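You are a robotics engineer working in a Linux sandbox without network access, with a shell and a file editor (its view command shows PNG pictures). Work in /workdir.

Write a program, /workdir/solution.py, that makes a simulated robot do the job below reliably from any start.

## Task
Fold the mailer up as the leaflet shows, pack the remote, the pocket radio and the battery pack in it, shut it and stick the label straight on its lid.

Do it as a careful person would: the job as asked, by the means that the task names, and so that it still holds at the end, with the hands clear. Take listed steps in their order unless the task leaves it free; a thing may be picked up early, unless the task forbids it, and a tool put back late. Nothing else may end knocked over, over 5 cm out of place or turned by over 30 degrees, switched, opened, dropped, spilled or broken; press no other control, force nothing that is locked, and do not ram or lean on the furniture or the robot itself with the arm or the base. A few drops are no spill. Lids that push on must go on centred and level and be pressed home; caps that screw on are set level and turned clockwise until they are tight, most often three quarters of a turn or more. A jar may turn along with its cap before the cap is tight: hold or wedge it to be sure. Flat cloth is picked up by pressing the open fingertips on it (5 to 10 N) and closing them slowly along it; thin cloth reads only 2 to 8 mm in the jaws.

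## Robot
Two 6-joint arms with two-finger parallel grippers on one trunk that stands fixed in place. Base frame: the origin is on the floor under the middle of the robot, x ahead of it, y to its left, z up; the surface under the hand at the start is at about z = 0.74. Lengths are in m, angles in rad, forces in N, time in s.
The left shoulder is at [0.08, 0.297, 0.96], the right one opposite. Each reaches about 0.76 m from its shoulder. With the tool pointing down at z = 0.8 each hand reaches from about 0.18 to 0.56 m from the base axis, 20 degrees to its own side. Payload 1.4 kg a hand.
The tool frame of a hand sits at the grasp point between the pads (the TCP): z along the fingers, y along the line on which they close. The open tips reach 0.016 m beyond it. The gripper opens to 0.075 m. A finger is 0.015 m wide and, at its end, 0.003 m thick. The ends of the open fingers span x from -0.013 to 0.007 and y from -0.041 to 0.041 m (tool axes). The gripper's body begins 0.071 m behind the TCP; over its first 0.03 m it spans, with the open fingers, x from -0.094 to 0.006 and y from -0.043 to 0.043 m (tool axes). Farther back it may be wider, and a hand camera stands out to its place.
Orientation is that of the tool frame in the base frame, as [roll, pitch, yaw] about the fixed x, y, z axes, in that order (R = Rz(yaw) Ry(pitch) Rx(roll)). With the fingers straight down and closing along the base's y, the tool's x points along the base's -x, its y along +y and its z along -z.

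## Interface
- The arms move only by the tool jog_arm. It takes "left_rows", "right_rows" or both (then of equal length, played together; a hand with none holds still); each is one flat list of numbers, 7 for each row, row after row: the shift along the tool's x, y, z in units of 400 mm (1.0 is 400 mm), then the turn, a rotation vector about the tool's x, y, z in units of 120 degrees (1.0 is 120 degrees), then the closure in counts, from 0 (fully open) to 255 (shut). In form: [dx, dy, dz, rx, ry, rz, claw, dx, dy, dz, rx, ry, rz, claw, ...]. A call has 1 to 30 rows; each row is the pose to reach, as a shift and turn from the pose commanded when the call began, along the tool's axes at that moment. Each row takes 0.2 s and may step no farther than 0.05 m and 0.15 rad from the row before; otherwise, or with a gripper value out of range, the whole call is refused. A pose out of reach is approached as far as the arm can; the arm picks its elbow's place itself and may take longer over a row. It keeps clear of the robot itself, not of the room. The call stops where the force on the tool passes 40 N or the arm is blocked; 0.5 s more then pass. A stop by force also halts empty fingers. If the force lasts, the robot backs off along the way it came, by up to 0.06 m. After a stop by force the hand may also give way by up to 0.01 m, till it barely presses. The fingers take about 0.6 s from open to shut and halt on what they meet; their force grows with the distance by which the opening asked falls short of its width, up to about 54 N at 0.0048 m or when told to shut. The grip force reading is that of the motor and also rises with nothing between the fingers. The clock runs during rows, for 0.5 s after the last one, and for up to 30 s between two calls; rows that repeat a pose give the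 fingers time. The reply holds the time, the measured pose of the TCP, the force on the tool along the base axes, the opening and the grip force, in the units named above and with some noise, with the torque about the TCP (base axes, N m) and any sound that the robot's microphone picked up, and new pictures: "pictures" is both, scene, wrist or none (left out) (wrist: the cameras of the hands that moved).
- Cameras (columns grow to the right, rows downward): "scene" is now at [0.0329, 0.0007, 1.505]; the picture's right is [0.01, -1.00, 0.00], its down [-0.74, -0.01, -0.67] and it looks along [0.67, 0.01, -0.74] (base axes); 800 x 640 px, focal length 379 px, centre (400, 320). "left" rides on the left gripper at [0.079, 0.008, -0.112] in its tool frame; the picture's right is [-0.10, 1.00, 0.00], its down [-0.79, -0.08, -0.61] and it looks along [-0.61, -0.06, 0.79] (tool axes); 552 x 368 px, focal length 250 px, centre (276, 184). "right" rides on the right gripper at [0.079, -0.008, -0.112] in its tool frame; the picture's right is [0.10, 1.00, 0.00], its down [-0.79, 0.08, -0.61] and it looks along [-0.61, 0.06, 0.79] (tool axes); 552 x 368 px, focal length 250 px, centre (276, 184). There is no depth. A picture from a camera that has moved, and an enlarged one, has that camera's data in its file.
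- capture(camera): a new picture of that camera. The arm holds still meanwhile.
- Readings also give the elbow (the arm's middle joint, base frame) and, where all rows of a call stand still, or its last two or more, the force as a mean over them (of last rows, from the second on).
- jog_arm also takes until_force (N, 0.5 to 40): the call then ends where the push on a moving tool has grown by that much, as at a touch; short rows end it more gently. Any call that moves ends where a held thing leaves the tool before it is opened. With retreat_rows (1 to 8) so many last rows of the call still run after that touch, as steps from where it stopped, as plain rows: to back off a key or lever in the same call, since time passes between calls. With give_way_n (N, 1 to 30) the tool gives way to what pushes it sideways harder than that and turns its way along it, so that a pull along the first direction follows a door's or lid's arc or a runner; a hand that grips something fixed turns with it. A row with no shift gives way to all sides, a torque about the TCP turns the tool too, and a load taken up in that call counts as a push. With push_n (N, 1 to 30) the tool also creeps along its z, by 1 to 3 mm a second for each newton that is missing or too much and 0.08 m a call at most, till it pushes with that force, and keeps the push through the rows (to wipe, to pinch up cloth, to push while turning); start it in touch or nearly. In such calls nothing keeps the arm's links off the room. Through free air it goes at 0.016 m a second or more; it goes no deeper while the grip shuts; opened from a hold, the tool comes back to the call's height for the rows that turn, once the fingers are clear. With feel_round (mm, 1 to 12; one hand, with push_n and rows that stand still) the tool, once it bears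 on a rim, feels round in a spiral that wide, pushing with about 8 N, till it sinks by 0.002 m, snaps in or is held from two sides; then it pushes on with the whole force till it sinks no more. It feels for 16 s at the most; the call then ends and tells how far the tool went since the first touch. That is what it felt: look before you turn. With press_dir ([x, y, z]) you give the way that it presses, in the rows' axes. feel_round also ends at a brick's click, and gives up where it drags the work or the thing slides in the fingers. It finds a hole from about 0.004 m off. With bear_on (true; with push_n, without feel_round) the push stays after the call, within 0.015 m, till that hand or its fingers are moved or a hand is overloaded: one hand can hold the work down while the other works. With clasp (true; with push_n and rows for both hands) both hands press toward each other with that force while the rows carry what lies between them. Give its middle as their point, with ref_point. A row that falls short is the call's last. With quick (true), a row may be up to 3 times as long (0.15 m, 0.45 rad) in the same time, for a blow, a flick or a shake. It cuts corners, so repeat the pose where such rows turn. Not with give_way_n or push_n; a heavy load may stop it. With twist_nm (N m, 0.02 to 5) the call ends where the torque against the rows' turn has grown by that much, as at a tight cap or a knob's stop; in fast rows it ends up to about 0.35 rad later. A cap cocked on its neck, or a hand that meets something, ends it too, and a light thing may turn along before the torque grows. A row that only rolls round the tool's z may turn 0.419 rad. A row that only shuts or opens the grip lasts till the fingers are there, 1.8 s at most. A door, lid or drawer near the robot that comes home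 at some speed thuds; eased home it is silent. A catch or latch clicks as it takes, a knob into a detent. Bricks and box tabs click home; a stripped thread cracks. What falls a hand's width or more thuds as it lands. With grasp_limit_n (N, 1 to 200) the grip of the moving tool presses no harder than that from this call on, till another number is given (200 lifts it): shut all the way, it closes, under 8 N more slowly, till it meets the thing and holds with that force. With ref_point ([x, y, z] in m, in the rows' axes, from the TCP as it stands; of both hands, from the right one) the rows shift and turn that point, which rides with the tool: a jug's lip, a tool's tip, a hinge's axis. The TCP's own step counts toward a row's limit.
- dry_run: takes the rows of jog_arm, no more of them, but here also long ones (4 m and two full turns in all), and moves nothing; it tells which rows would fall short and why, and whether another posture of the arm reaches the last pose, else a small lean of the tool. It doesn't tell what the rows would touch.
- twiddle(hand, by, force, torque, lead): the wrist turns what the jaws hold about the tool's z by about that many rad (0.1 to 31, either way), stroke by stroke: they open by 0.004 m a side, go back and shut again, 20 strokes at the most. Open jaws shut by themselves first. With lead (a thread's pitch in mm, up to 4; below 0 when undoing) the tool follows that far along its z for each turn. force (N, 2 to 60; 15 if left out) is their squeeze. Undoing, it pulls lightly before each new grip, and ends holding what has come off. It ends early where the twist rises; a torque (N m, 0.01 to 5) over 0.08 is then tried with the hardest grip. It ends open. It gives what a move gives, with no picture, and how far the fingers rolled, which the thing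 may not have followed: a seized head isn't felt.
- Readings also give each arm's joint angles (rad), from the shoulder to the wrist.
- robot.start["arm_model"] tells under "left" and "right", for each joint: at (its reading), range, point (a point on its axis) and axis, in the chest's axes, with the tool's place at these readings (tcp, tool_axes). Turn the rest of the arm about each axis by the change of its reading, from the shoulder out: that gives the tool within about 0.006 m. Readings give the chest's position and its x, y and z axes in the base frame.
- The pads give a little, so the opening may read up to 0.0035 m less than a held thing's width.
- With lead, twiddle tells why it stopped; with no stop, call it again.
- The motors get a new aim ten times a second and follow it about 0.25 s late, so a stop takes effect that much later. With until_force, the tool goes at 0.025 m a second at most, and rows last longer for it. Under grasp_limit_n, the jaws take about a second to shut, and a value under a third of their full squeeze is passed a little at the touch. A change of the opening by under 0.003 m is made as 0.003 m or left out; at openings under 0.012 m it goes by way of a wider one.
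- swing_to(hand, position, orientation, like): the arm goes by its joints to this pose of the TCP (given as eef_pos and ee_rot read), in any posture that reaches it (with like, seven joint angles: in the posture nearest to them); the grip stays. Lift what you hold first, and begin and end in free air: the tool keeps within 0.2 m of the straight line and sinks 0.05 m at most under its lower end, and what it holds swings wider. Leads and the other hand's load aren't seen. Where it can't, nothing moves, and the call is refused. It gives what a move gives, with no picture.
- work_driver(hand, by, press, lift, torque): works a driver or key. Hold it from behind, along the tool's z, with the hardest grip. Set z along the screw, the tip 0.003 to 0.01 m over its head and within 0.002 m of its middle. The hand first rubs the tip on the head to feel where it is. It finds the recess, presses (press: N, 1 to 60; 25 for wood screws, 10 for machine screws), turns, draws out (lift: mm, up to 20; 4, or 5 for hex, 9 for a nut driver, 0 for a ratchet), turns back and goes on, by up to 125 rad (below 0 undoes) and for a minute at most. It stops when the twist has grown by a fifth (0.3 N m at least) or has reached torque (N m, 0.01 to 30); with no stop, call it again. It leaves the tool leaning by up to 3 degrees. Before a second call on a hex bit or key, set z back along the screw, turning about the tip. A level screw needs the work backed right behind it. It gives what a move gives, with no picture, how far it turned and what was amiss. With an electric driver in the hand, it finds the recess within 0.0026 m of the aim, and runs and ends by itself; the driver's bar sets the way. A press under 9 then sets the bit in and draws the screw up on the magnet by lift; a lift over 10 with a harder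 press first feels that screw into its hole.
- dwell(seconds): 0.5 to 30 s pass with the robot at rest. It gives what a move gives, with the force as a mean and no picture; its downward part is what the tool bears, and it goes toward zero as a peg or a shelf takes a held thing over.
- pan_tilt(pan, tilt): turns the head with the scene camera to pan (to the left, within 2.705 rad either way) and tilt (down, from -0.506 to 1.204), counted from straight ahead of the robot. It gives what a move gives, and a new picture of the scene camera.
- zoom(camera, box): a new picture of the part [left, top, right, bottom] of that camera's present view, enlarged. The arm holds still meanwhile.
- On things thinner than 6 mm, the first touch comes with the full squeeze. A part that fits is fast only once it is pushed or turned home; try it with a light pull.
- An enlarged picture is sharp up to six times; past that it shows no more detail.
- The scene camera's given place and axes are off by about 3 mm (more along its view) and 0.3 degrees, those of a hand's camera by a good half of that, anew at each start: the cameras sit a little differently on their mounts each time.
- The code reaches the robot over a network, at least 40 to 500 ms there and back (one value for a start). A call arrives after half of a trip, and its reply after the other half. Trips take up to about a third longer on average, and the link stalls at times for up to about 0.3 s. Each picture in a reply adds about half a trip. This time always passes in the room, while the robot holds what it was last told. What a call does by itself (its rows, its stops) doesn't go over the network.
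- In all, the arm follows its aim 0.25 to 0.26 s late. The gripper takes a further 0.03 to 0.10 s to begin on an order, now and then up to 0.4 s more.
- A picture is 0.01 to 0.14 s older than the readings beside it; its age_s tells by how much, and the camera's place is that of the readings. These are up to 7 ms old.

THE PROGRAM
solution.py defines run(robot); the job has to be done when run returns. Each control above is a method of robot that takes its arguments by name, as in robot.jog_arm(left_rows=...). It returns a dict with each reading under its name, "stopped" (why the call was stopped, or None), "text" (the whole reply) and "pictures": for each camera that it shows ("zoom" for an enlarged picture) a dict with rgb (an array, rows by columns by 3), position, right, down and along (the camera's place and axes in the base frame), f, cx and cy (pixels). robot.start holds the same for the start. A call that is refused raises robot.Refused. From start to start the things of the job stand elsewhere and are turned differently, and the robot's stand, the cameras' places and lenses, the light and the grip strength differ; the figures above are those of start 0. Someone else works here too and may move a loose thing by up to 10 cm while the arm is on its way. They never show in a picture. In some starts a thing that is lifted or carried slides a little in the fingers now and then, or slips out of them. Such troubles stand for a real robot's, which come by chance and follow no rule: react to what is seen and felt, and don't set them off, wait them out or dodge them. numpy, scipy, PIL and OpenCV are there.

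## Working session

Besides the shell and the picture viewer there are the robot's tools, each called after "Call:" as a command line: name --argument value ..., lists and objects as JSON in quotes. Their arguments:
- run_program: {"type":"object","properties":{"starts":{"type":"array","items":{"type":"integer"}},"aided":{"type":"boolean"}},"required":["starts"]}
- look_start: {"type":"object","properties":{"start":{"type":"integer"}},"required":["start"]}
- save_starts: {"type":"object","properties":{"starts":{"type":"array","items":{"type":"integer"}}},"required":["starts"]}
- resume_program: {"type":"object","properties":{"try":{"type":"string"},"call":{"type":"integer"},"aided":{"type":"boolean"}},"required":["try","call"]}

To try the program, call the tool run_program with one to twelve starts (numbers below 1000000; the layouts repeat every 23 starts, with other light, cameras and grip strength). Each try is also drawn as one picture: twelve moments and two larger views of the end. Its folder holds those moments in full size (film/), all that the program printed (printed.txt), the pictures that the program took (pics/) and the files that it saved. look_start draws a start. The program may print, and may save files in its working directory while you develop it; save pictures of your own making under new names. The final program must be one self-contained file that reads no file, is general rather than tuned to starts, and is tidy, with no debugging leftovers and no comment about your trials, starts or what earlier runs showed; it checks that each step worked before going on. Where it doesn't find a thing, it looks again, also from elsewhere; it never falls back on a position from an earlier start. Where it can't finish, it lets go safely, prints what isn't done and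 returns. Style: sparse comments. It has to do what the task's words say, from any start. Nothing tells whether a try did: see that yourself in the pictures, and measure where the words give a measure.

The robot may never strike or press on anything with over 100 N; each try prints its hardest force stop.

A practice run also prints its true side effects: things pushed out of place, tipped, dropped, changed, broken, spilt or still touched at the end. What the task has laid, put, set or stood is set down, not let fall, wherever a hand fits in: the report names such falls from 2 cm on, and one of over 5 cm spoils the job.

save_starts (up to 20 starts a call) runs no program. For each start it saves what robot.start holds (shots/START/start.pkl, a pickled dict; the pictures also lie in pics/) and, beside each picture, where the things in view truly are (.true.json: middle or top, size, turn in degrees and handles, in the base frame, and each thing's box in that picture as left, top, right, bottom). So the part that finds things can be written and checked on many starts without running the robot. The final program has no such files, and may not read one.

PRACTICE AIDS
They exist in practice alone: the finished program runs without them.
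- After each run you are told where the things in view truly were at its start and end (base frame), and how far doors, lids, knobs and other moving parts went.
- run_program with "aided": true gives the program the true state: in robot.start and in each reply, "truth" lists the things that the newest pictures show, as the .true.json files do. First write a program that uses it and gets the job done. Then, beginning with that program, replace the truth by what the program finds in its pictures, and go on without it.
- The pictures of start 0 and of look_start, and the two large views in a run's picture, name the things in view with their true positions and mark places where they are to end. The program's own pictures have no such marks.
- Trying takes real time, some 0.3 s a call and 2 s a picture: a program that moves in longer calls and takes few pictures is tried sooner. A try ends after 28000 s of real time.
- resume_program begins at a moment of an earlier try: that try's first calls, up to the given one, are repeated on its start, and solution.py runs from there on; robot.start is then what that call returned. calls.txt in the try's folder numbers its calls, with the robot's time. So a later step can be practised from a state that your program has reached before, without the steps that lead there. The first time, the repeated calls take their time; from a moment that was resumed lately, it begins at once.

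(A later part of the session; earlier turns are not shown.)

```bash
cd /workdir && wc -l src/*.py && cat src/h_shut.py && cat tmp/e34.py
```

```text
  108 src/a_core.py
  104 src/b_model.py
  332 src/c_robot.py
  135 src/d_see.py
  109 src/e_survey.py
   89 src/f_plan.py
   85 src/f_slide.py
  399 src/g_fold.py
  124 src/h_shut.py
  143 src/x_dev.py
 1628 total


# ---------------------------------------------------------------- the lid
def wing_pose(job, arm, angle, tilt, back=0):
    s, letter = side_of(job, arm)
    lid = np.interp(angle, (0, 50), (job.angles.get('lid', 0), 0))
    return by_faces(job, 'wing' + letter, {'wing' + letter: angle, 'lid': lid}, (s * 120, 203), -90 - s * tilt, s, back)


def farthest(arm, at, most):
    """The largest angle, up to `most`, at which the pose `at(angle)` leaves the joints some slack."""
    angles = np.arange(most, 0, -2)
    return angles[np.argmax(arm.slack(arm.joints_for(np.array([at(a) for a in angles]), arm.chain.at, -0.3)[0]) > 0.06)]


def take_wing(job, arm, tilt):
    angle = job.angles.get('wing' + side_of(job, arm)[1], 0)
    go(job, arm, wing_pose(job, arm, angle, tilt, 0.045), claw_for(0.05))
    job.bot.move({arm: wing_pose(job, arm, angle, tilt)})
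    job.bot.grip({arm: SHUT}, grasp_limit_n=200)
    say(job, arm, f'wing held {arm.gap}')


def crease_lid(job):
    """The left hand holds a wing while the right turns the tuck flap; then both turn the wings."""
    bot, left, right = job.bot, job.left, job.right
    arc = np.linspace(0, 96, 5)
    tilts = {arm: choose(job, arm, lambda tilt: [wing_pose(job, arm, 0, tilt, 0.045)] + [wing_pose(job, arm, a, tilt) for a in arc], ((62, 55, 70, 48),),
                         [{'flap': 48, 'lid': 0}] * 6, 0.003, None, 'a wing', ['wingL', 'wingR'])[0][0] for arm in bot.arms}
    take_wing(job, left, tilts[left])

    def flap(angle, *option):
        return by_faces(job, 'flap', {'flap': angle}, (30, 282), *option)
    option, _ = choose(job, right, lambda *o: [flap(0, *o, 0.04)] + [flap(a, *o) for a in (0, 40, 72)], ((-135, -120, -150), (1, -1)),
                       [{'flap': a} for a in (0, 0, 40, 72)], 0.003, left.balls(left.q, 0), 'the tuck flap', ['flap'])
    last = farthest(right, lambda a: flap(a, *option), 100)
    go(job, right, flap(0, *option, 0.04), claw_for(0.05))
    bot.move({right: flap(0, *option)})
    bot.grip({right: SHUT}, grasp_limit_n=200)
    say(job, right, f'flap held {right.gap}')
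    for part in np.split(np.linspace(0, last, 10)[1:], 3):
        bot.move({right: [flap(a, *option) for a in part]}, speed=0.12)
        say(job, right, f'flap {part[-1]} {right.gap}')
    bot.wait(4)
    say(job, right, 'waited')
    bot.move({right: [flap(a, *option) for a in (62, 46)]})
    bot.grip({right: claw_for(0.025)})
    bot.move({right: flap(46, *option, 0.05)})
    job.look(flap=48)
    checkpoint(job, 'flap')
    take_wing(job, right, tilts[right])
    turned = dict.fromkeys(bot.arms, 0)

    def turn(*goals):
        bot.move({arm: [wing_pose(job, arm, a, tilts[arm]) for a in np.linspace(turned[arm], goal, 7)[1:]] for arm, goal in zip(bot.arms, goals)}, speed=0.12)
        turned.update(zip(bot.arms, goals))
        say(job, right, f'wings {goals}')
    most = [farthest(arm, lambda a: wing_pose(job, arm, a, tilts[arm]), 130) for arm in bot.arms]
    turn(most[0], 60)
    bot.wait(4)
    turn(62, most[1])
    bot.wait(4)
    turn(96, 96)
    turn(76, 76)
    bot.grip({arm: claw_for(0.025) for arm in bot.arms})
    bot.move({arm: wing_pose(job, arm, 76, tilts[arm], 0.05) for arm in bot.arms})
    job.look(wingL=73, wingR=73, lid=0)


def pinch_wings(job):
    """With one finger behind the lid, each hand pushes its wing over and squeezes it, so that it stays turned in."""
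    bot = job.bot

    def pinch(arm, angle, tilt, roll, out=0):
        gap = (40 * sin(angle) + 8) / 1000
        T = inward(job, arm, (92 + 40 * cos(angle) + out, 69 - 500 * gap, 140), 180, tilt, roll)
        return hinge(job.at(0, 64, 66.7), job.way(1, 0, 0), rad(job.angles.get('lid', 0))) @ T, claw_for(gap)
    options = {arm: choose(job, arm, lambda *o: [pinch(arm, 65, *o, 22)[0], pinch(arm, 160, *o)[0]], ((55, 62, 48, 40), (0, 180)), [{}, {}], 0.03, None,
                           'a wing', ['wingL', 'wingR'])[0] for arm in bot.arms}
    for arm in bot.arms:
        go(job, arm, *pinch(arm, 65, *options[arm], 22))
    for part in ((65, 90), (110, 130), (145, 156)):
        bot.move({arm: [pinch(arm, a, *options[arm]) for a in part] for arm in bot.arms}, speed=0.08, rest=2)
        say(job, job.right, f'pinch {part[-1]} {job.right.gap}')
    bot.wait(5)
    bot.move({arm: [pinch(arm, a, *options[arm]) for a in (145, 130, 110, 90)] + [pinch(arm, 65, *options[arm], 22)] for arm in bot.arms}, speed=0.12)
    job.look(wingL=92, wingR=92)


def astride(job, arm, lid, flap, lean, side, roll, gap=None, r=43):
    """One fingertip on the tuck flap and the other on the lid; with a gap given, only the one on the lid touches."""
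    y, z = job.on('flap', 0, 253.3 + r, -1, lid=lid, flap=flap)[1:]
    across, normal = vec(cos(lean), sin(lean)), vec(cos(lid), sin(lid))
    if gap is None:
        gap = min(75, (vec(64 - y, 66.7 - z) @ normal + 2) / (across @ normal))
        y, z = vec(y, z) + gap / 2 * across
    else:
        y, z = job.on('lid', 0, 222, -1, lid=lid)[1:] - gap / 2 * across
    T = inward(job, arm, (0, y, z), 180, side, roll)
    return hinge(apply(T, [0, 0, TIP]), job.way(1, 0, 0), rad(lean)) @ T, claw_for(gap / 1000)


def shut_lid(job, arm):
    """The fingers straddle lid and flap, fold the flap under, lead it in behind the front wall and press the lid home."""
    bot = job.bot
    steps = [(0, job.angles['flap'] - 14, 0), (0, 60, 0), (0, 75, 0), (0, 90, 0), (0, 105, 0), (5, 116, 2), (20, 116, 10), (35, 116, 18), (50, 116, 25), (62, 116, 31), (70, 114, 35)]
    option, _ = choose(job, arm, lambda *o: [astride(job, arm, *p, *o)[0] for p in steps[::2]], ((30, 20, 40, 10), (0, 180)),
                       [{'lid': p[0], 'flap': p[1]} for p in steps[::2]], 0.045, None, 'the lid', ['lid', 'flap'])
    go(job, arm, *astride(job, arm, *steps[0], *option))
    for lid, flap, lean in steps[1:]:
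        T, claw = astride(job, arm, lid, flap, lean, *option)
        down = np.interp(flap, (50, 85), (2, 9)) if lid < 10 else 9
        bot.move({arm: (arm.pressing(T, job.way(0, np.interp(lid, (0, 15, 35, 70), (0, -2, 0, 3)), -down)), claw)}, speed=0.08)
        say(job, arm, f'tuck {lid} {flap} {arm.gap}')
    look(job, 'in', (0, -20, 60), 0.13)
    checkpoint(job, 'in')
    for lid, lean, gap, force in ((72, 30, 60, 4), (80, 25, 72, 5), (88, 20, 72, 6), (91, 20, 72, 10)):
        T, claw = astride(job, arm, lid, 90, lean, *option, gap)
        bot.move({arm: (arm.pressing(T, -force * UP), claw)}, speed=0.05)
        say(job, arm, f'shut {lid} {arm.gap}')
    bot.wait(5)
    say(job, arm, 'waited')
    bot.move({arm: [T, shifted(T, 0.06 * UP)]}, speed=0.08)
    job.look(lid=90, flap=90)
def run(robot):
    setup(robot)
    crease_lid(job); checkpoint(job,'creased')
    pinch_wings(job); checkpoint(job,'wings')
    if min(job.angles['wingL'],job.angles['wingR'])<80: return
    go(job,L,rest_pose(L))
    shut_lid(job,R); bot.wait(10); job.look(); checkpoint(job,'shut')
```

```bash
cd /workdir && cat src/a_core.py src/b_model.py
```

```text
import numpy as np
import cv2
from scipy.optimize import least_squares
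from scipy.spatial.transform import Rotation

HANDS = ('left', 'right')
UP = np.array([0.0, 0.0, 1.0])
rad = np.radians


def vec(*a):
    return np.array(a, float)


def unit(v):
    v = np.asarray(v, float)
    return v / np.linalg.norm(v)


def rot(v):
    return cv2.Rodrigues(np.asarray(v, float))[0]


def rotvec(R):
    return Rotation.from_matrix(R).as_rotvec()


def pose(R=np.eye(3), p=(0, 0, 0)):
    T = np.eye(4)
    T[:3, :3], T[:3, 3] = R, p
    return T


def inv(T):
    return pose(T[:3, :3].T, -T[:3, :3].T @ T[:3, 3])


def apply(T, P):
    return np.asarray(P, float) @ T[:3, :3].T + T[:3, 3]


def hinge(point, axis, angle):
    R = rot(np.asarray(axis, float) * angle)
    return pose(R, point - R @ point)


def blend(A, B, t):
    R = rot(rotvec(B[:3, :3] @ A[:3, :3].T) * t) @ A[:3, :3]
    return pose(R, A[:3, 3] + (B[:3, 3] - A[:3, 3]) * t)


def apart(A, B):
    return np.linalg.norm(A[:3, 3] - B[:3, 3]), np.linalg.norm(rotvec(A[:3, :3].T @ B[:3, :3]))


def wrap(a, period=2 * np.pi):
    return (a + period / 2) % period - period / 2


def read_pose(reply, hand):
    return pose(Rotation.from_euler('xyz', reply[hand + '_ee_rot']).as_matrix(), reply[hand + '_eef_pos'])


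class Chain:
    """Kinematics of one arm, in the base frame."""
    JOINTS = [0, 1, 3, 4, 5, 6]

    def __init__(self, start, hand):
        m = start['arm_model'][hand]
        chest = pose(np.array(start['chest axes']).T, start['chest position'])
        pick = lambda key: np.array(m[key], float)[self.JOINTS]
        self.at, self.range = pick('at'), pick('range')
        self.point = apply(chest, pick('point'))
        self.axis = np.array([unit(chest[:3, :3] @ a) for a in pick('axis')])
        self.tool = chest @ pose(Rotation.from_matrix(np.array(m['tool_axes']).T).as_matrix(), m['tcp'])

    def links(self, q):
        """How far each link has moved from where it was at the start; q may be a stack of postures."""
        twist = np.zeros((6, 4, 4))
        twist[:, :3, :3] = np.cross(np.eye(3), self.axis[:, None])
        twist[:, :3, 3] = np.cross(self.point, self.axis)
        d = (q - self.at)[..., None, None]
        T = np.eye(4) + np.sin(d) * twist + (1 - np.cos(d)) * (twist @ twist)
        for k in range(1, 6):
            T[..., k, :, :] = T[..., k - 1, :, :] @ T[..., k, :, :]
        return T

    def frames(self, q):
        T = self.links(q)
        points = (T[..., :3, :3] @ self.point[..., None])[..., 0] + T[..., :3, 3]
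        return T[..., 5, :, :] @ self.tool, points, (T[..., :3, :3] @ self.axis[..., None])[..., 0]

    def solve(self, goal, q, margin=0.0, offset=0.0):
        lo, hi = self.range[:, 0] + margin + offset, self.range[:, 1] - margin + offset
        shape, goal = goal.shape[:-2], goal.reshape(-1, 4, 4)
        q = np.clip(np.broadcast_to(q, shape + (6,)), lo, hi).reshape(-1, 6)
        miss, open_ = np.zeros(len(q)), np.arange(len(q))
        for _ in range(30):
            T, points, axes = self.frames(q[open_])
            e = np.c_[goal[open_, :3, 3] - T[:, :3, 3], 0.2 * rotvec(goal[open_, :3, :3] @ T[:, :3, :3].transpose(0, 2, 1))]
            miss[open_] = np.linalg.norm(e, axis=1)
            J = np.concatenate([np.cross(axes, T[:, None, :3, 3] - points), 0.2 * axes], 2)
            step = np.linalg.solve(J @ J.transpose(0, 2, 1) + 2e-5 * np.eye(6), J @ e[..., None])[..., 0]
            q[open_] = np.clip(q[open_] + step * 0.4 / np.maximum(np.abs(step).max(1, keepdims=True), 0.4), lo, hi)
            open_ = open_[miss[open_] > 1e-4]
            if not len(open_):
                break
        return q.reshape(shape + (6,)), miss.reshape(shape)


# ---------------------------------------------------------------- the mailer
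CARD = 0.003


def mirrored(half):
    return half + [(-x, y) for x, y in half[::-1]]


def make_panels():
    """name: (parent, point on the crease, axis, outline), in the flat blank's frame (lid toward +y)."""
    notch = [(10.2 * np.cos(a), -129.3 + 10.2 * np.sin(a)) for a in rad([75, 45, 20, 0])]
    round_ = [(65.5 + 22 * np.cos(a), 291 + 22 * np.sin(a)) for a in rad([0, 22, 45, 68, 90])]
    ear = [(100, 67.5), (157, 67.5), (160.4, 71), (160.4, 110.8), (134, 124.8), (100, 127.2)]
    wing = [(92.3, 131.4), (104.7, 134), (117.8, 142), (130, 155), (140, 170), (148, 184.5), (148, 227), (92.3, 246.7)]
    table = {
        'base': (None, (0, 0), (1, 0), mirrored([(103.2, -64), (103.2, 64)])),
        'front': ('base', (0, -64), (-1, 0), mirrored(notch + [(100, -129.3), (100, -64)])),
        'back': ('base', (0, 64), (1, 0), mirrored([(100, 64), (100, 129.2)])),
        'lid': ('back', (0, 129.2), (1, 0), mirrored([(92.3, 129.2), (92.3, 253.3)])),
        'flap': ('lid', (0, 253.3), (1, 0), mirrored([(87.5, 253.3)] + round_))}
    for side, s in (('L', -1), ('R', 1)):
        for name, parent, x, outline in (
                ('fear', 'front', 100, [(x, -y) for x, y in ear[::-1]]),
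                ('bear', 'back', 100, ear),
                ('wing', 'lid', 92.3, wing),
                ('outer', 'base', 103.2, [(103.2, -65.5), (168.2, -65.5), (168.2, 65.5), (103.2, 65.5)]),
                ('top', 'outer' + side, 168.2, [(168.2, -61.5), (175, -61.4), (175, 61.4), (168.2, 61.5)]),
                ('inner', 'top' + side, 175, [(175, -61.4), (238.6, -58.5), (238.6, 58.5), (175, 61.4)])):
            table[name + side] = (parent, (s * x, 0), (0, -s), [(s * a, b) for a, b in outline[::s]])
    return {n: (p, vec(*c, 500 * CARD) / 1000, vec(*a, 0), np.array(o) / 1000) for n, (p, c, a, o) in table.items()}


PANELS = make_panels()


def panel_frames(B, angles):
    F = {}
    for name, (parent, point, axis, _) in PANELS.items():
        F[name] = B if parent is None else F[parent] @ hinge(point, axis, rad(angles.get(name, 0.0)))
    return F


def inside(poly, P):
    a, b = poly, np.roll(poly, -1, 0)
    x, y = P[:, :1], P[:, 1:2]
    with np.errstate(divide='ignore', invalid='ignore'):
        cross = ((a[:, 1] > y) != (b[:, 1] > y)) & (x < a[:, 0] + (y - a[:, 1]) * (b[:, 0] - a[:, 0]) / (b[:, 1] - a[:, 1]))
    return cross.sum(1) % 2 == 1


def make_rims(step=0.005):
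    """Per panel: points along its outline, their outward normals, and whether the rim is a cut edge."""
    rims = {}
    for name, (_, _, _, poly) in PANELS.items():
        P, N = [], []
        for a, b in zip(poly, np.roll(poly, -1, 0)):
            n = max(1, int(np.linalg.norm(b - a) / step))
            P += [a + (b - a) * (i + 0.5) / n for i in range(n)]
            N += [unit([b[1] - a[1], a[0] - b[0]])] * n
        P, N = np.array(P), np.array(N)
        cut = ~np.any([inside(o[3], P + 0.001 * N) for o in PANELS.values()], 0)
        rims[name] = (np.c_[P, np.zeros(len(P))], np.c_[N, np.zeros(len(P))], cut)
    return rims


RIMS = make_rims()


class View:
    """A picture and its camera."""

    def __init__(self, pic, T=None):
        self.rgb, self.f, self.c = pic['rgb'], pic['f'], vec(pic['cx'] - 0.5, pic['cy'] - 0.5)
        R = Rotation.from_matrix(np.array([pic['right'], pic['down'], pic['along']]).T).as_matrix()
        self.T = pose(R, pic['position']) if T is None else T
        self.h, self.w = self.rgb.shape[:2]

    def project(self, P, T=None):
        Q = apply(inv(self.T if T is None else T), P)
        return Q[..., :2] / np.maximum(Q[..., 2:], 0.01) * self.f + self.c

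    def on_plane(self, uv, z):
        uv = np.asarray(uv, float)
        d = np.concatenate([(uv - self.c) / self.f, np.ones(uv.shape[:-1] + (1,))], -1) @ self.T[:3, :3].T
        return self.T[:3, 3] + d * (z - self.T[2, 3]) / d[..., 2:]

    def sample(self, image, uv):
        uv = uv.astype(np.float32)
        return cv2.remap(image, uv[..., 0], uv[..., 1], cv2.INTER_LINEAR, borderMode=cv2.BORDER_REPLICATE)


def panel_blocks(B, angles, skip=()):
    """Thin blocks that cover the panels; a wing takes two."""
    blocks = []
    for name, T in panel_frames(B, angles).items():
        if name in skip:
            continue
        outline = PANELS[name][3]
        wing = name.startswith('wing')
        for part in (outline[abs(outline[:, 0]) < 0.12], outline[outline[:, 1] > 0.16]) if wing else [outline]:
            blocks.append((T @ pose(p=(*(part.max(0) + part.min(0)) / 2, CARD / 2)), vec(*np.ptp(part, axis=0) / 2, CARD / 2)))
    return blocks
```

```bash
cd /workdir && cat src/c_robot.py
```

```text
# ---------------------------------------------------------------- the robot
TABLE = 0.74
TIP = 0.016
OPEN, SHUT = 0, 255
STIFFNESS = vec(80, 80, 80, 15, 10, 10)
LAG = vec(2.8, 6.0, 5.0, 2.6, 3.6, 3.8) / 1000


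class Trouble(Exception):
    pass


def claw_for(gap):
    return float(np.clip(255 * (1 - gap / 0.075), 0, 255))


def gap_for(claw):
    return 0.075 * (1 - claw / SHUT)


def tool_at(tip, along, x_hint):
    """Tool pose with the shut fingertips at tip, the fingers along `along` and the camera toward x_hint."""
    z = unit(along)
    x = unit(x_hint - z * (z @ x_hint))
    return pose(np.array([x, np.cross(z, x), z]).T, tip - TIP * z)


def heading(azimuth, tilt):
    """Unit vector that leans from straight down by tilt toward azimuth (degrees)."""
    a, t = rad(azimuth), rad(tilt)
    return vec(np.sin(t) * np.cos(a), np.sin(t) * np.sin(a), -np.cos(t))


def shifted(T, d):
    return pose(T[:3, :3], T[:3, 3] + d)


def hand_hulls(gap):
    """Convex pieces of the gripper, in the tool frame."""
    def slabs(*cuts):
        return np.array([(x, y, z) for z, xs, ys in cuts for x in xs for y in ys]) / 1000
    h, out = 500 * gap, []
    for s in (-1, 1):
        cuts = [(15, (-6, 6.5), (s * h, s * (h + 2.5))), (-15, (-35, 7), (s * h, s * (h + 8))),
                (-58, (-78, 7), (s * (h + 3), s * (h + 27))), (-76, (-94, 7), (s * (h + 3), s * (h + 27)))]
        out += [slabs(*cuts[:2]), slabs(*cuts[1:])]
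    return out + [slabs((-68, (-94, 7), (-45, 45)), (-98, (-94, 7), (-45, 45))),
                  slabs((-98, (-92, -15), (-29, 29)), (-160, (-73, -15), (-29, 29))),
                  slabs((-117, (-15, 75), (-12, 12)), (-127, (-15, 75), (-12, 12))),
                  slabs((-104, (72, 100), (-20, 20)), (-136, (72, 100), (-20, 20)))]


# Balls that cover an arm stretched ahead: link, x, z, radius (mm).
STRETCHED = vec(0, 0, np.pi / 2, 0, np.pi / 2, 0)
ARM_BALLS = np.array([(2, 80, 1224, 55), (2, 135, 1275, 40), (2, 190, 1284, 36), (2, 245, 1284, 36), (2, 295, 1284, 38),
                      (2, 338, 1277, 47), (3, 366, 1313, 35), (3, 399, 1345, 42), (4, 408, 1284, 36), (5, 445, 1284, 32)])


FINGER_BALLS = [(x, y, z, r, room) for xs, y, z, r, room in (
    ((-3, 3.5), 1.5, 12, 3.5, -99), ((-13, 3), 2.5, 2, 4, -99), ((-26, -12, 2.5), 4, -12, 5, -3), ((-39, -20, 0), 7, -28, 7.5, 0),
    ((-55, -30, -4), 12, -47, 11, 4), ((-76, -42, -6), 15, -66, 13, 8)) for x in xs]
BODY_BALLS = ([(x, y, -83, 16, 8) for x in (-80, -55, -31, -7) for y in (-31, 31)] + [(-44, 0, -120, 30, 8)]
              + [(x, 0, -120, r, 8) for x, r in ((5, 13), (30, 12), (55, 12), (86, 22))])
# The clearance that each ball should have while the fingertips work.
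ROOM = np.array([12] * len(ARM_BALLS) + [b[4] for b in BODY_BALLS + 2 * FINGER_BALLS]) / 1000


def hand_balls(gap):
    fingers = [(x, s * (500 * gap + y), z, r) for s in (-1, 1) for x, y, z, r, _ in FINGER_BALLS]
    return np.array([b[:4] for b in BODY_BALLS] + fingers) / 1000


def gap_to_balls(A, B):
    """For each ball of A, the gap to the nearest ball of B."""
    B = B.reshape(-1, 4)
    d = (A[..., :3] ** 2).sum(-1)[..., None] + (B[:, :3] ** 2).sum(1) - 2 * A[..., :3] @ B[:, :3].T
    return (np.sqrt(np.maximum(d, 0)) - B[:, 3]).min(-1) - A[..., 3]


def gap_to_blocks(A, blocks):
    """For each ball, the gap to the nearest block; a block is (pose, half sizes)."""
    gap = np.full(A.shape[:-1], np.inf)
    for T, half in blocks:
        d = abs((A[..., :3] - T[:3, 3]) @ T[:3, :3]) - half
        gap = np.minimum(gap, np.sqrt((np.maximum(d, 0) ** 2).sum(-1)) + np.minimum(d.max(-1), 0))
    return gap - A[..., 3]


# The table, the robot's own stand, and the limits of the room ahead and to the right.
FIXED = [(pose(p=middle), vec(1, 1, 1)) for middle in ((0.5, 0, TABLE - 1), (0.175 - 1, 0, 0.872 - 1), (1.76, 0, 1), (0.5, -1.62, 1))]


class Arm:
    """One arm, with a model of how its true pose differs from its readings."""

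    def __init__(self, start, hand):
        self.hand, self.side = hand, 1 if hand == 'left' else -1
        self.chain = Chain(start, hand)
        self.error = np.zeros(12)
        self.q = self.chain.at
        self.order = read_pose(start, hand)
        self.lead = np.zeros(6)
        self.claw = claw_for(start[hand + '_finger_gap'])
        self.mount = inv(self.order) @ View(start['pictures'][hand]).T
        self.camera, self.sights, self.fingertips = self.mount, [], []
        self.read(start)
        self.aim_q = self.q

    def read(self, reply):
        seed = np.array(reply[self.hand + '_joint angles'])[Chain.JOINTS]
        self.q = self.chain.solve(read_pose(reply, self.hand), seed, -0.1)[0]
        self.gap, self.force = reply[self.hand + '_finger_gap'], np.array(reply[self.hand + '_wrist_force'])

    def stand(self, e):
        return pose(rot(e[:3]), e[3:6] + self.chain.point[0] - rot(e[:3]) @ self.chain.point[0])

    def true(self, q, e=None):
        e = self.error if e is None else e
        return self.stand(e) @ self.chain.frames(q + e[6:12])[0]

    def joints_for(self, T, seed, margin=0.02):
        off = self.error[6:12]
        q, miss = self.chain.solve(inv(self.stand(self.error)) @ T, seed + off, margin, off)
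        return q - off, miss

    def jacobian(self, q, point):
        _, points, axes = self.chain.frames(q + self.error[6:])
        return np.cross(axes, point - points).T

    def pressing(self, T, force, point=None):
        """The aim with which the soft joints hold the tool at T while it exerts this force."""
        q = self.joints_for(T, self.aim_q)[0]
        return self.true(q + self.jacobian(q, apply(T, [0, 0, TIP]) if point is None else point).T @ force / STIFFNESS)

    def balls(self, q, gap):
        """Middles and radii of balls that cover the arm and hand."""
        home, hand = self.chain.links(STRETCHED), hand_balls(gap)
        P = np.vstack([[apply(inv(home[k]), vec(x, 300 * self.side, z) / 1000) for k, x, z, _ in ARM_BALLS], apply(self.chain.tool, hand[:, :3])])
        T = (self.stand(self.error) @ self.chain.links(q + self.error[6:]))[..., np.r_[ARM_BALLS[:, 0], [5] * len(hand)], :3, :]
        out = np.empty(T.shape[:-2] + (4,))
        out[..., :3], out[..., 3] = np.einsum('...ij,...j', T, np.c_[P, np.ones(len(P))]), np.r_[ARM_BALLS[:, 3] / 1000, hand[:, 3]]
        return out

    def slack(self, q):
        """How far the nearest joint is from its limit; a nearly straight elbow counts as a limit."""
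        return np.minimum(q - self.chain.range[:, 0] - [0, 0, 0.35, 0, 0, 0], self.chain.range[:, 1] - q).min(-1)

    @property
    def now(self):
        return self.true(self.q)

    @property
    def aim(self):
        return self.true(self.aim_q)

    @property
    def tip(self):
        return apply(self.now, [0, 0, TIP])

    def calibrate(self):
        """Fit the error model, and the camera's place on the hand, to the camera poses seen so far."""
        spread = np.r_[[0.015] * 3, [0.015] * 3, 0.008, 0.008, 0.008, 0.08, 0.008, 0.08]

        def misfit(x):
            camera = self.mount @ pose(rot(x[12:15]), x[15:])
            out = [x[:12] / spread, x[12:15] / 0.003, x[15:] / 0.002]
            for point, ray in self.fingertips:
                seen = apply(inv(camera), point)
                out.append((seen[:2] / seen[2] - ray) / 0.002)
            for q, T, W in self.sights:
                D = inv(T) @ self.true(q, x) @ camera
                out.append(W @ np.r_[rotvec(D[:3, :3]), D[:3, 3]])
            return np.concatenate(out)
        fit = least_squares(misfit, np.r_[self.error, np.zeros(6)], loss='soft_l1', f_scale=2.0)
        self.error = fit.x[:12]
        self.camera = self.mount @ pose(rot(fit.x[12:15]), fit.x[15:])
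        return fit.fun[18 + 2 * len(self.fingertips):].reshape(-1, 6)


class Robot:
    def __init__(self, robot):
        self.robot, self.calls = robot, 0
        self.left, self.right = (Arm(robot.start, h) for h in HANDS)
        self.arms = (self.left, self.right)
        self.head_fix = np.eye(4)
        self.head = View(robot.start['pictures']['scene'])
        self.heard = []

    def call(self, name, **args):
        self.calls += 1
        self.reply = getattr(self.robot, name)(**args)
        self.odd(name)
        self.heard += [line for line in self.reply['text'].split('\n') if line.startswith('heard') and 'click' in line]
        if 'left_eef_pos' in self.reply:
            for arm in self.arms:
                arm.read(self.reply)
        return self.reply

    def odd(self, name):
        lines = [l for l in self.reply['text'].split('\n') if l and not l.startswith(('clock', 'left_', 'right_', 'chest', 'head pan', 'left joints', 'right joints', 'stops so far', 'taken')) and 'cx and cy' not in l]
        if lines:
            print('  !', self.calls, name, lines)

    def swing(self, arm, q):
        P = arm.chain.frames(q)[0]
        self.call('swing_to', hand=arm.hand, position=P[:3, 3].tolist(), orientation=Rotation.from_matrix(P[:3, :3]).as_euler('xyz').tolist(),
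                  like=np.insert(q, 2, 0).tolist())
        arm.aim_q, arm.order, arm.lead = q, P, np.zeros(6)

    def turn_head(self, target):
        d = target - self.head.T[:3, 3]
        tilt = min(1.2, np.arctan2(-d[2], np.hypot(d[0], d[1])))
        self.head = View(self.call('pan_tilt', pan=float(np.arctan2(d[1], d[0])), tilt=float(tilt))['pictures']['scene'])
        return self.head

    def overview(self, points=None, margin=0.1):
        """A picture of the head camera, enlarged round the given points."""
        if points is None:
            view = View(self.call('capture', camera='scene')['pictures']['scene'])
        else:
            uv = self.head.project(points, self.head_fix @ self.head.T)
            middle, size = (uv.max(0) + uv.min(0)) / 2, np.ptp(uv, axis=0) * (1 + 2 * margin)
            half = np.clip(max(size[0] / 10, size[1] / 8), 13.4, 79) * vec(5, 4)
            middle = np.clip(middle, half, vec(self.head.w, self.head.h) - half)
            view = View(self.call('zoom', camera='scene', box=[int(round(b)) for b in np.r_[middle - half, middle + half]])['pictures']['zoom'])
        view.T = self.head_fix @ self.head.T
        return view

    def hand_view(self, arm, reply=None):
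        reply = reply or self.call('capture', camera=arm.hand)
        return View(reply['pictures'][arm.hand], arm.now @ arm.camera)

    def play(self, plans, **options):
        """Run rows given per arm as lists of (joint angles, claw)."""
        count = max(len(p) for p in plans.values())
        pieces = -(-count // 30)
        size = -(-count // pieces)
        pictures = options.pop('pictures', 'none')
        for first in range(0, count, size):
            args = {}
            for arm, plan in plans.items():
                rows, origin = [], inv(arm.order)
                for i in range(first, min(count, first + size)):
                    q, arm.claw = plan[min(i, len(plan) - 1)]
                    arm.lead = np.clip(arm.lead + (q - arm.aim_q) / 0.004, -1, 1)
                    arm.aim_q, arm.order = q, arm.chain.frames(q + LAG * arm.lead)[0]
                    D = origin @ arm.order
                    rows += [*(D[:3, 3] / 0.4), *(rotvec(D[:3, :3]) / rad(120)), arm.claw]
                args[arm.hand + '_rows'] = [float(r) for r in rows]
            reply = self.call('jog_arm', pictures=pictures if first + size >= count else 'none', **args, **options)
            short = [a for a in plans if a.hand + ' hand out of reach' in reply['text']]
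            for arm in self.arms if reply['stopped'] else short:
                if reply['stopped']:
                    arm.aim_q, arm.order, arm.lead = arm.q, arm.chain.frames(arm.q)[0], np.zeros(6)
                else:
                    self.swing(arm, arm.q)
            if reply['stopped'] or short:
                break
        return reply

    def move(self, ways, speed=0.15, rest=0, **options):
        """Move along straight pieces. ways: per arm a list of poses, or of (pose, claw); the lists run in step."""
        ways = {a: [w if isinstance(w, tuple) else (w, None) for w in (way if isinstance(way, list) else [way])]
                for a, way in ways.items()}
        plans = {a: [(a.aim_q, a.claw)] for a in ways}
        for k in range(max(len(w) for w in ways.values())):
            legs, n = {}, 1
            for arm, way in ways.items():
                q, claw = plans[arm][-1]
                here = arm.true(q)
                goal, new = way[k] if k < len(way) else (here, None)
                d, a = apart(here, goal)
                n = max(n, int(np.ceil(max(d / (0.2 * speed), a / min(0.11, 1.3 * speed)) - 1e-6)))
                legs[arm] = here, goal, claw, claw if new is None else new
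            for arm, (here, goal, claw, new) in legs.items():
                for i in range(1, n + 1):
                    q, miss = arm.joints_for(blend(here, goal, i / n), plans[arm][-1][0])
                    self.note_miss(arm, miss, k)
                    plans[arm].append((q, claw + (new - claw) * i / n))
        return self.play({a: p[1:] + [p[-1]] * rest for a, p in plans.items()}, **options)

    def note_miss(self, arm, miss, k):
        if miss > 0.003:
            raise Trouble(f'a pose is out of the {arm.hand} arm\'s reach ({k}, {miss:.3f})')

    def glide(self, routes, **options):
        """Move by the joints. routes: per arm a list of (posture, claw)."""
        plans = {}
        for arm, route in routes.items():
            plan = [(arm.aim_q, arm.claw)]
            for goal, claw in route:
                n = max(1, int(abs(claw - plan[-1][1]) / 80))
                while True:
                    Q = np.linspace(plan[-1][0], goal, n + 1)
                    T = arm.true(Q)
                    worst = max(max(np.divide(apart(A, B), (0.04, 0.12))) for A, B in zip(T, T[1:]))
                    if worst <= 1:
                        break
                    n = max(n + 1, int(n * worst))
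                plan += list(zip(Q, np.linspace(plan[-1][1], claw, n + 1)))[1:]
            plans[arm] = plan[1:]
        return self.play(plans, **options)

    def travel(self, goals, **options):
        """Move by the joints, through free air."""
        routes = {}
        for arm, goal in goals.items():
            goal, claw = goal if isinstance(goal, tuple) else (goal, arm.claw)
            q, miss = arm.joints_for(goal, arm.chain.at)
            self.note_miss(arm, miss, -1)
            routes[arm] = [(q, claw)]
        return self.glide(routes, **options)

    def wait(self, seconds):
        self.call('dwell', seconds=seconds)

    def grip(self, claws, **options):
        return self.play({a: [(a.aim_q, c)] for a, c in claws.items()}, **options)

    def settle(self, goals, within=0.001, tries=3):
        """Trim the aim until the hands are at their goals."""
        for _ in range(tries):
            ways = {}
            for arm, goal in goals.items():
                e = apply(goal, [0, 0, TIP]) - arm.tip
                if np.linalg.norm(e) > within:
                    ways[arm] = shifted(arm.aim, 0.7 * e * min(1, 0.01 / np.linalg.norm(e)))
            if not ways:
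                return
            self.move(ways)
```

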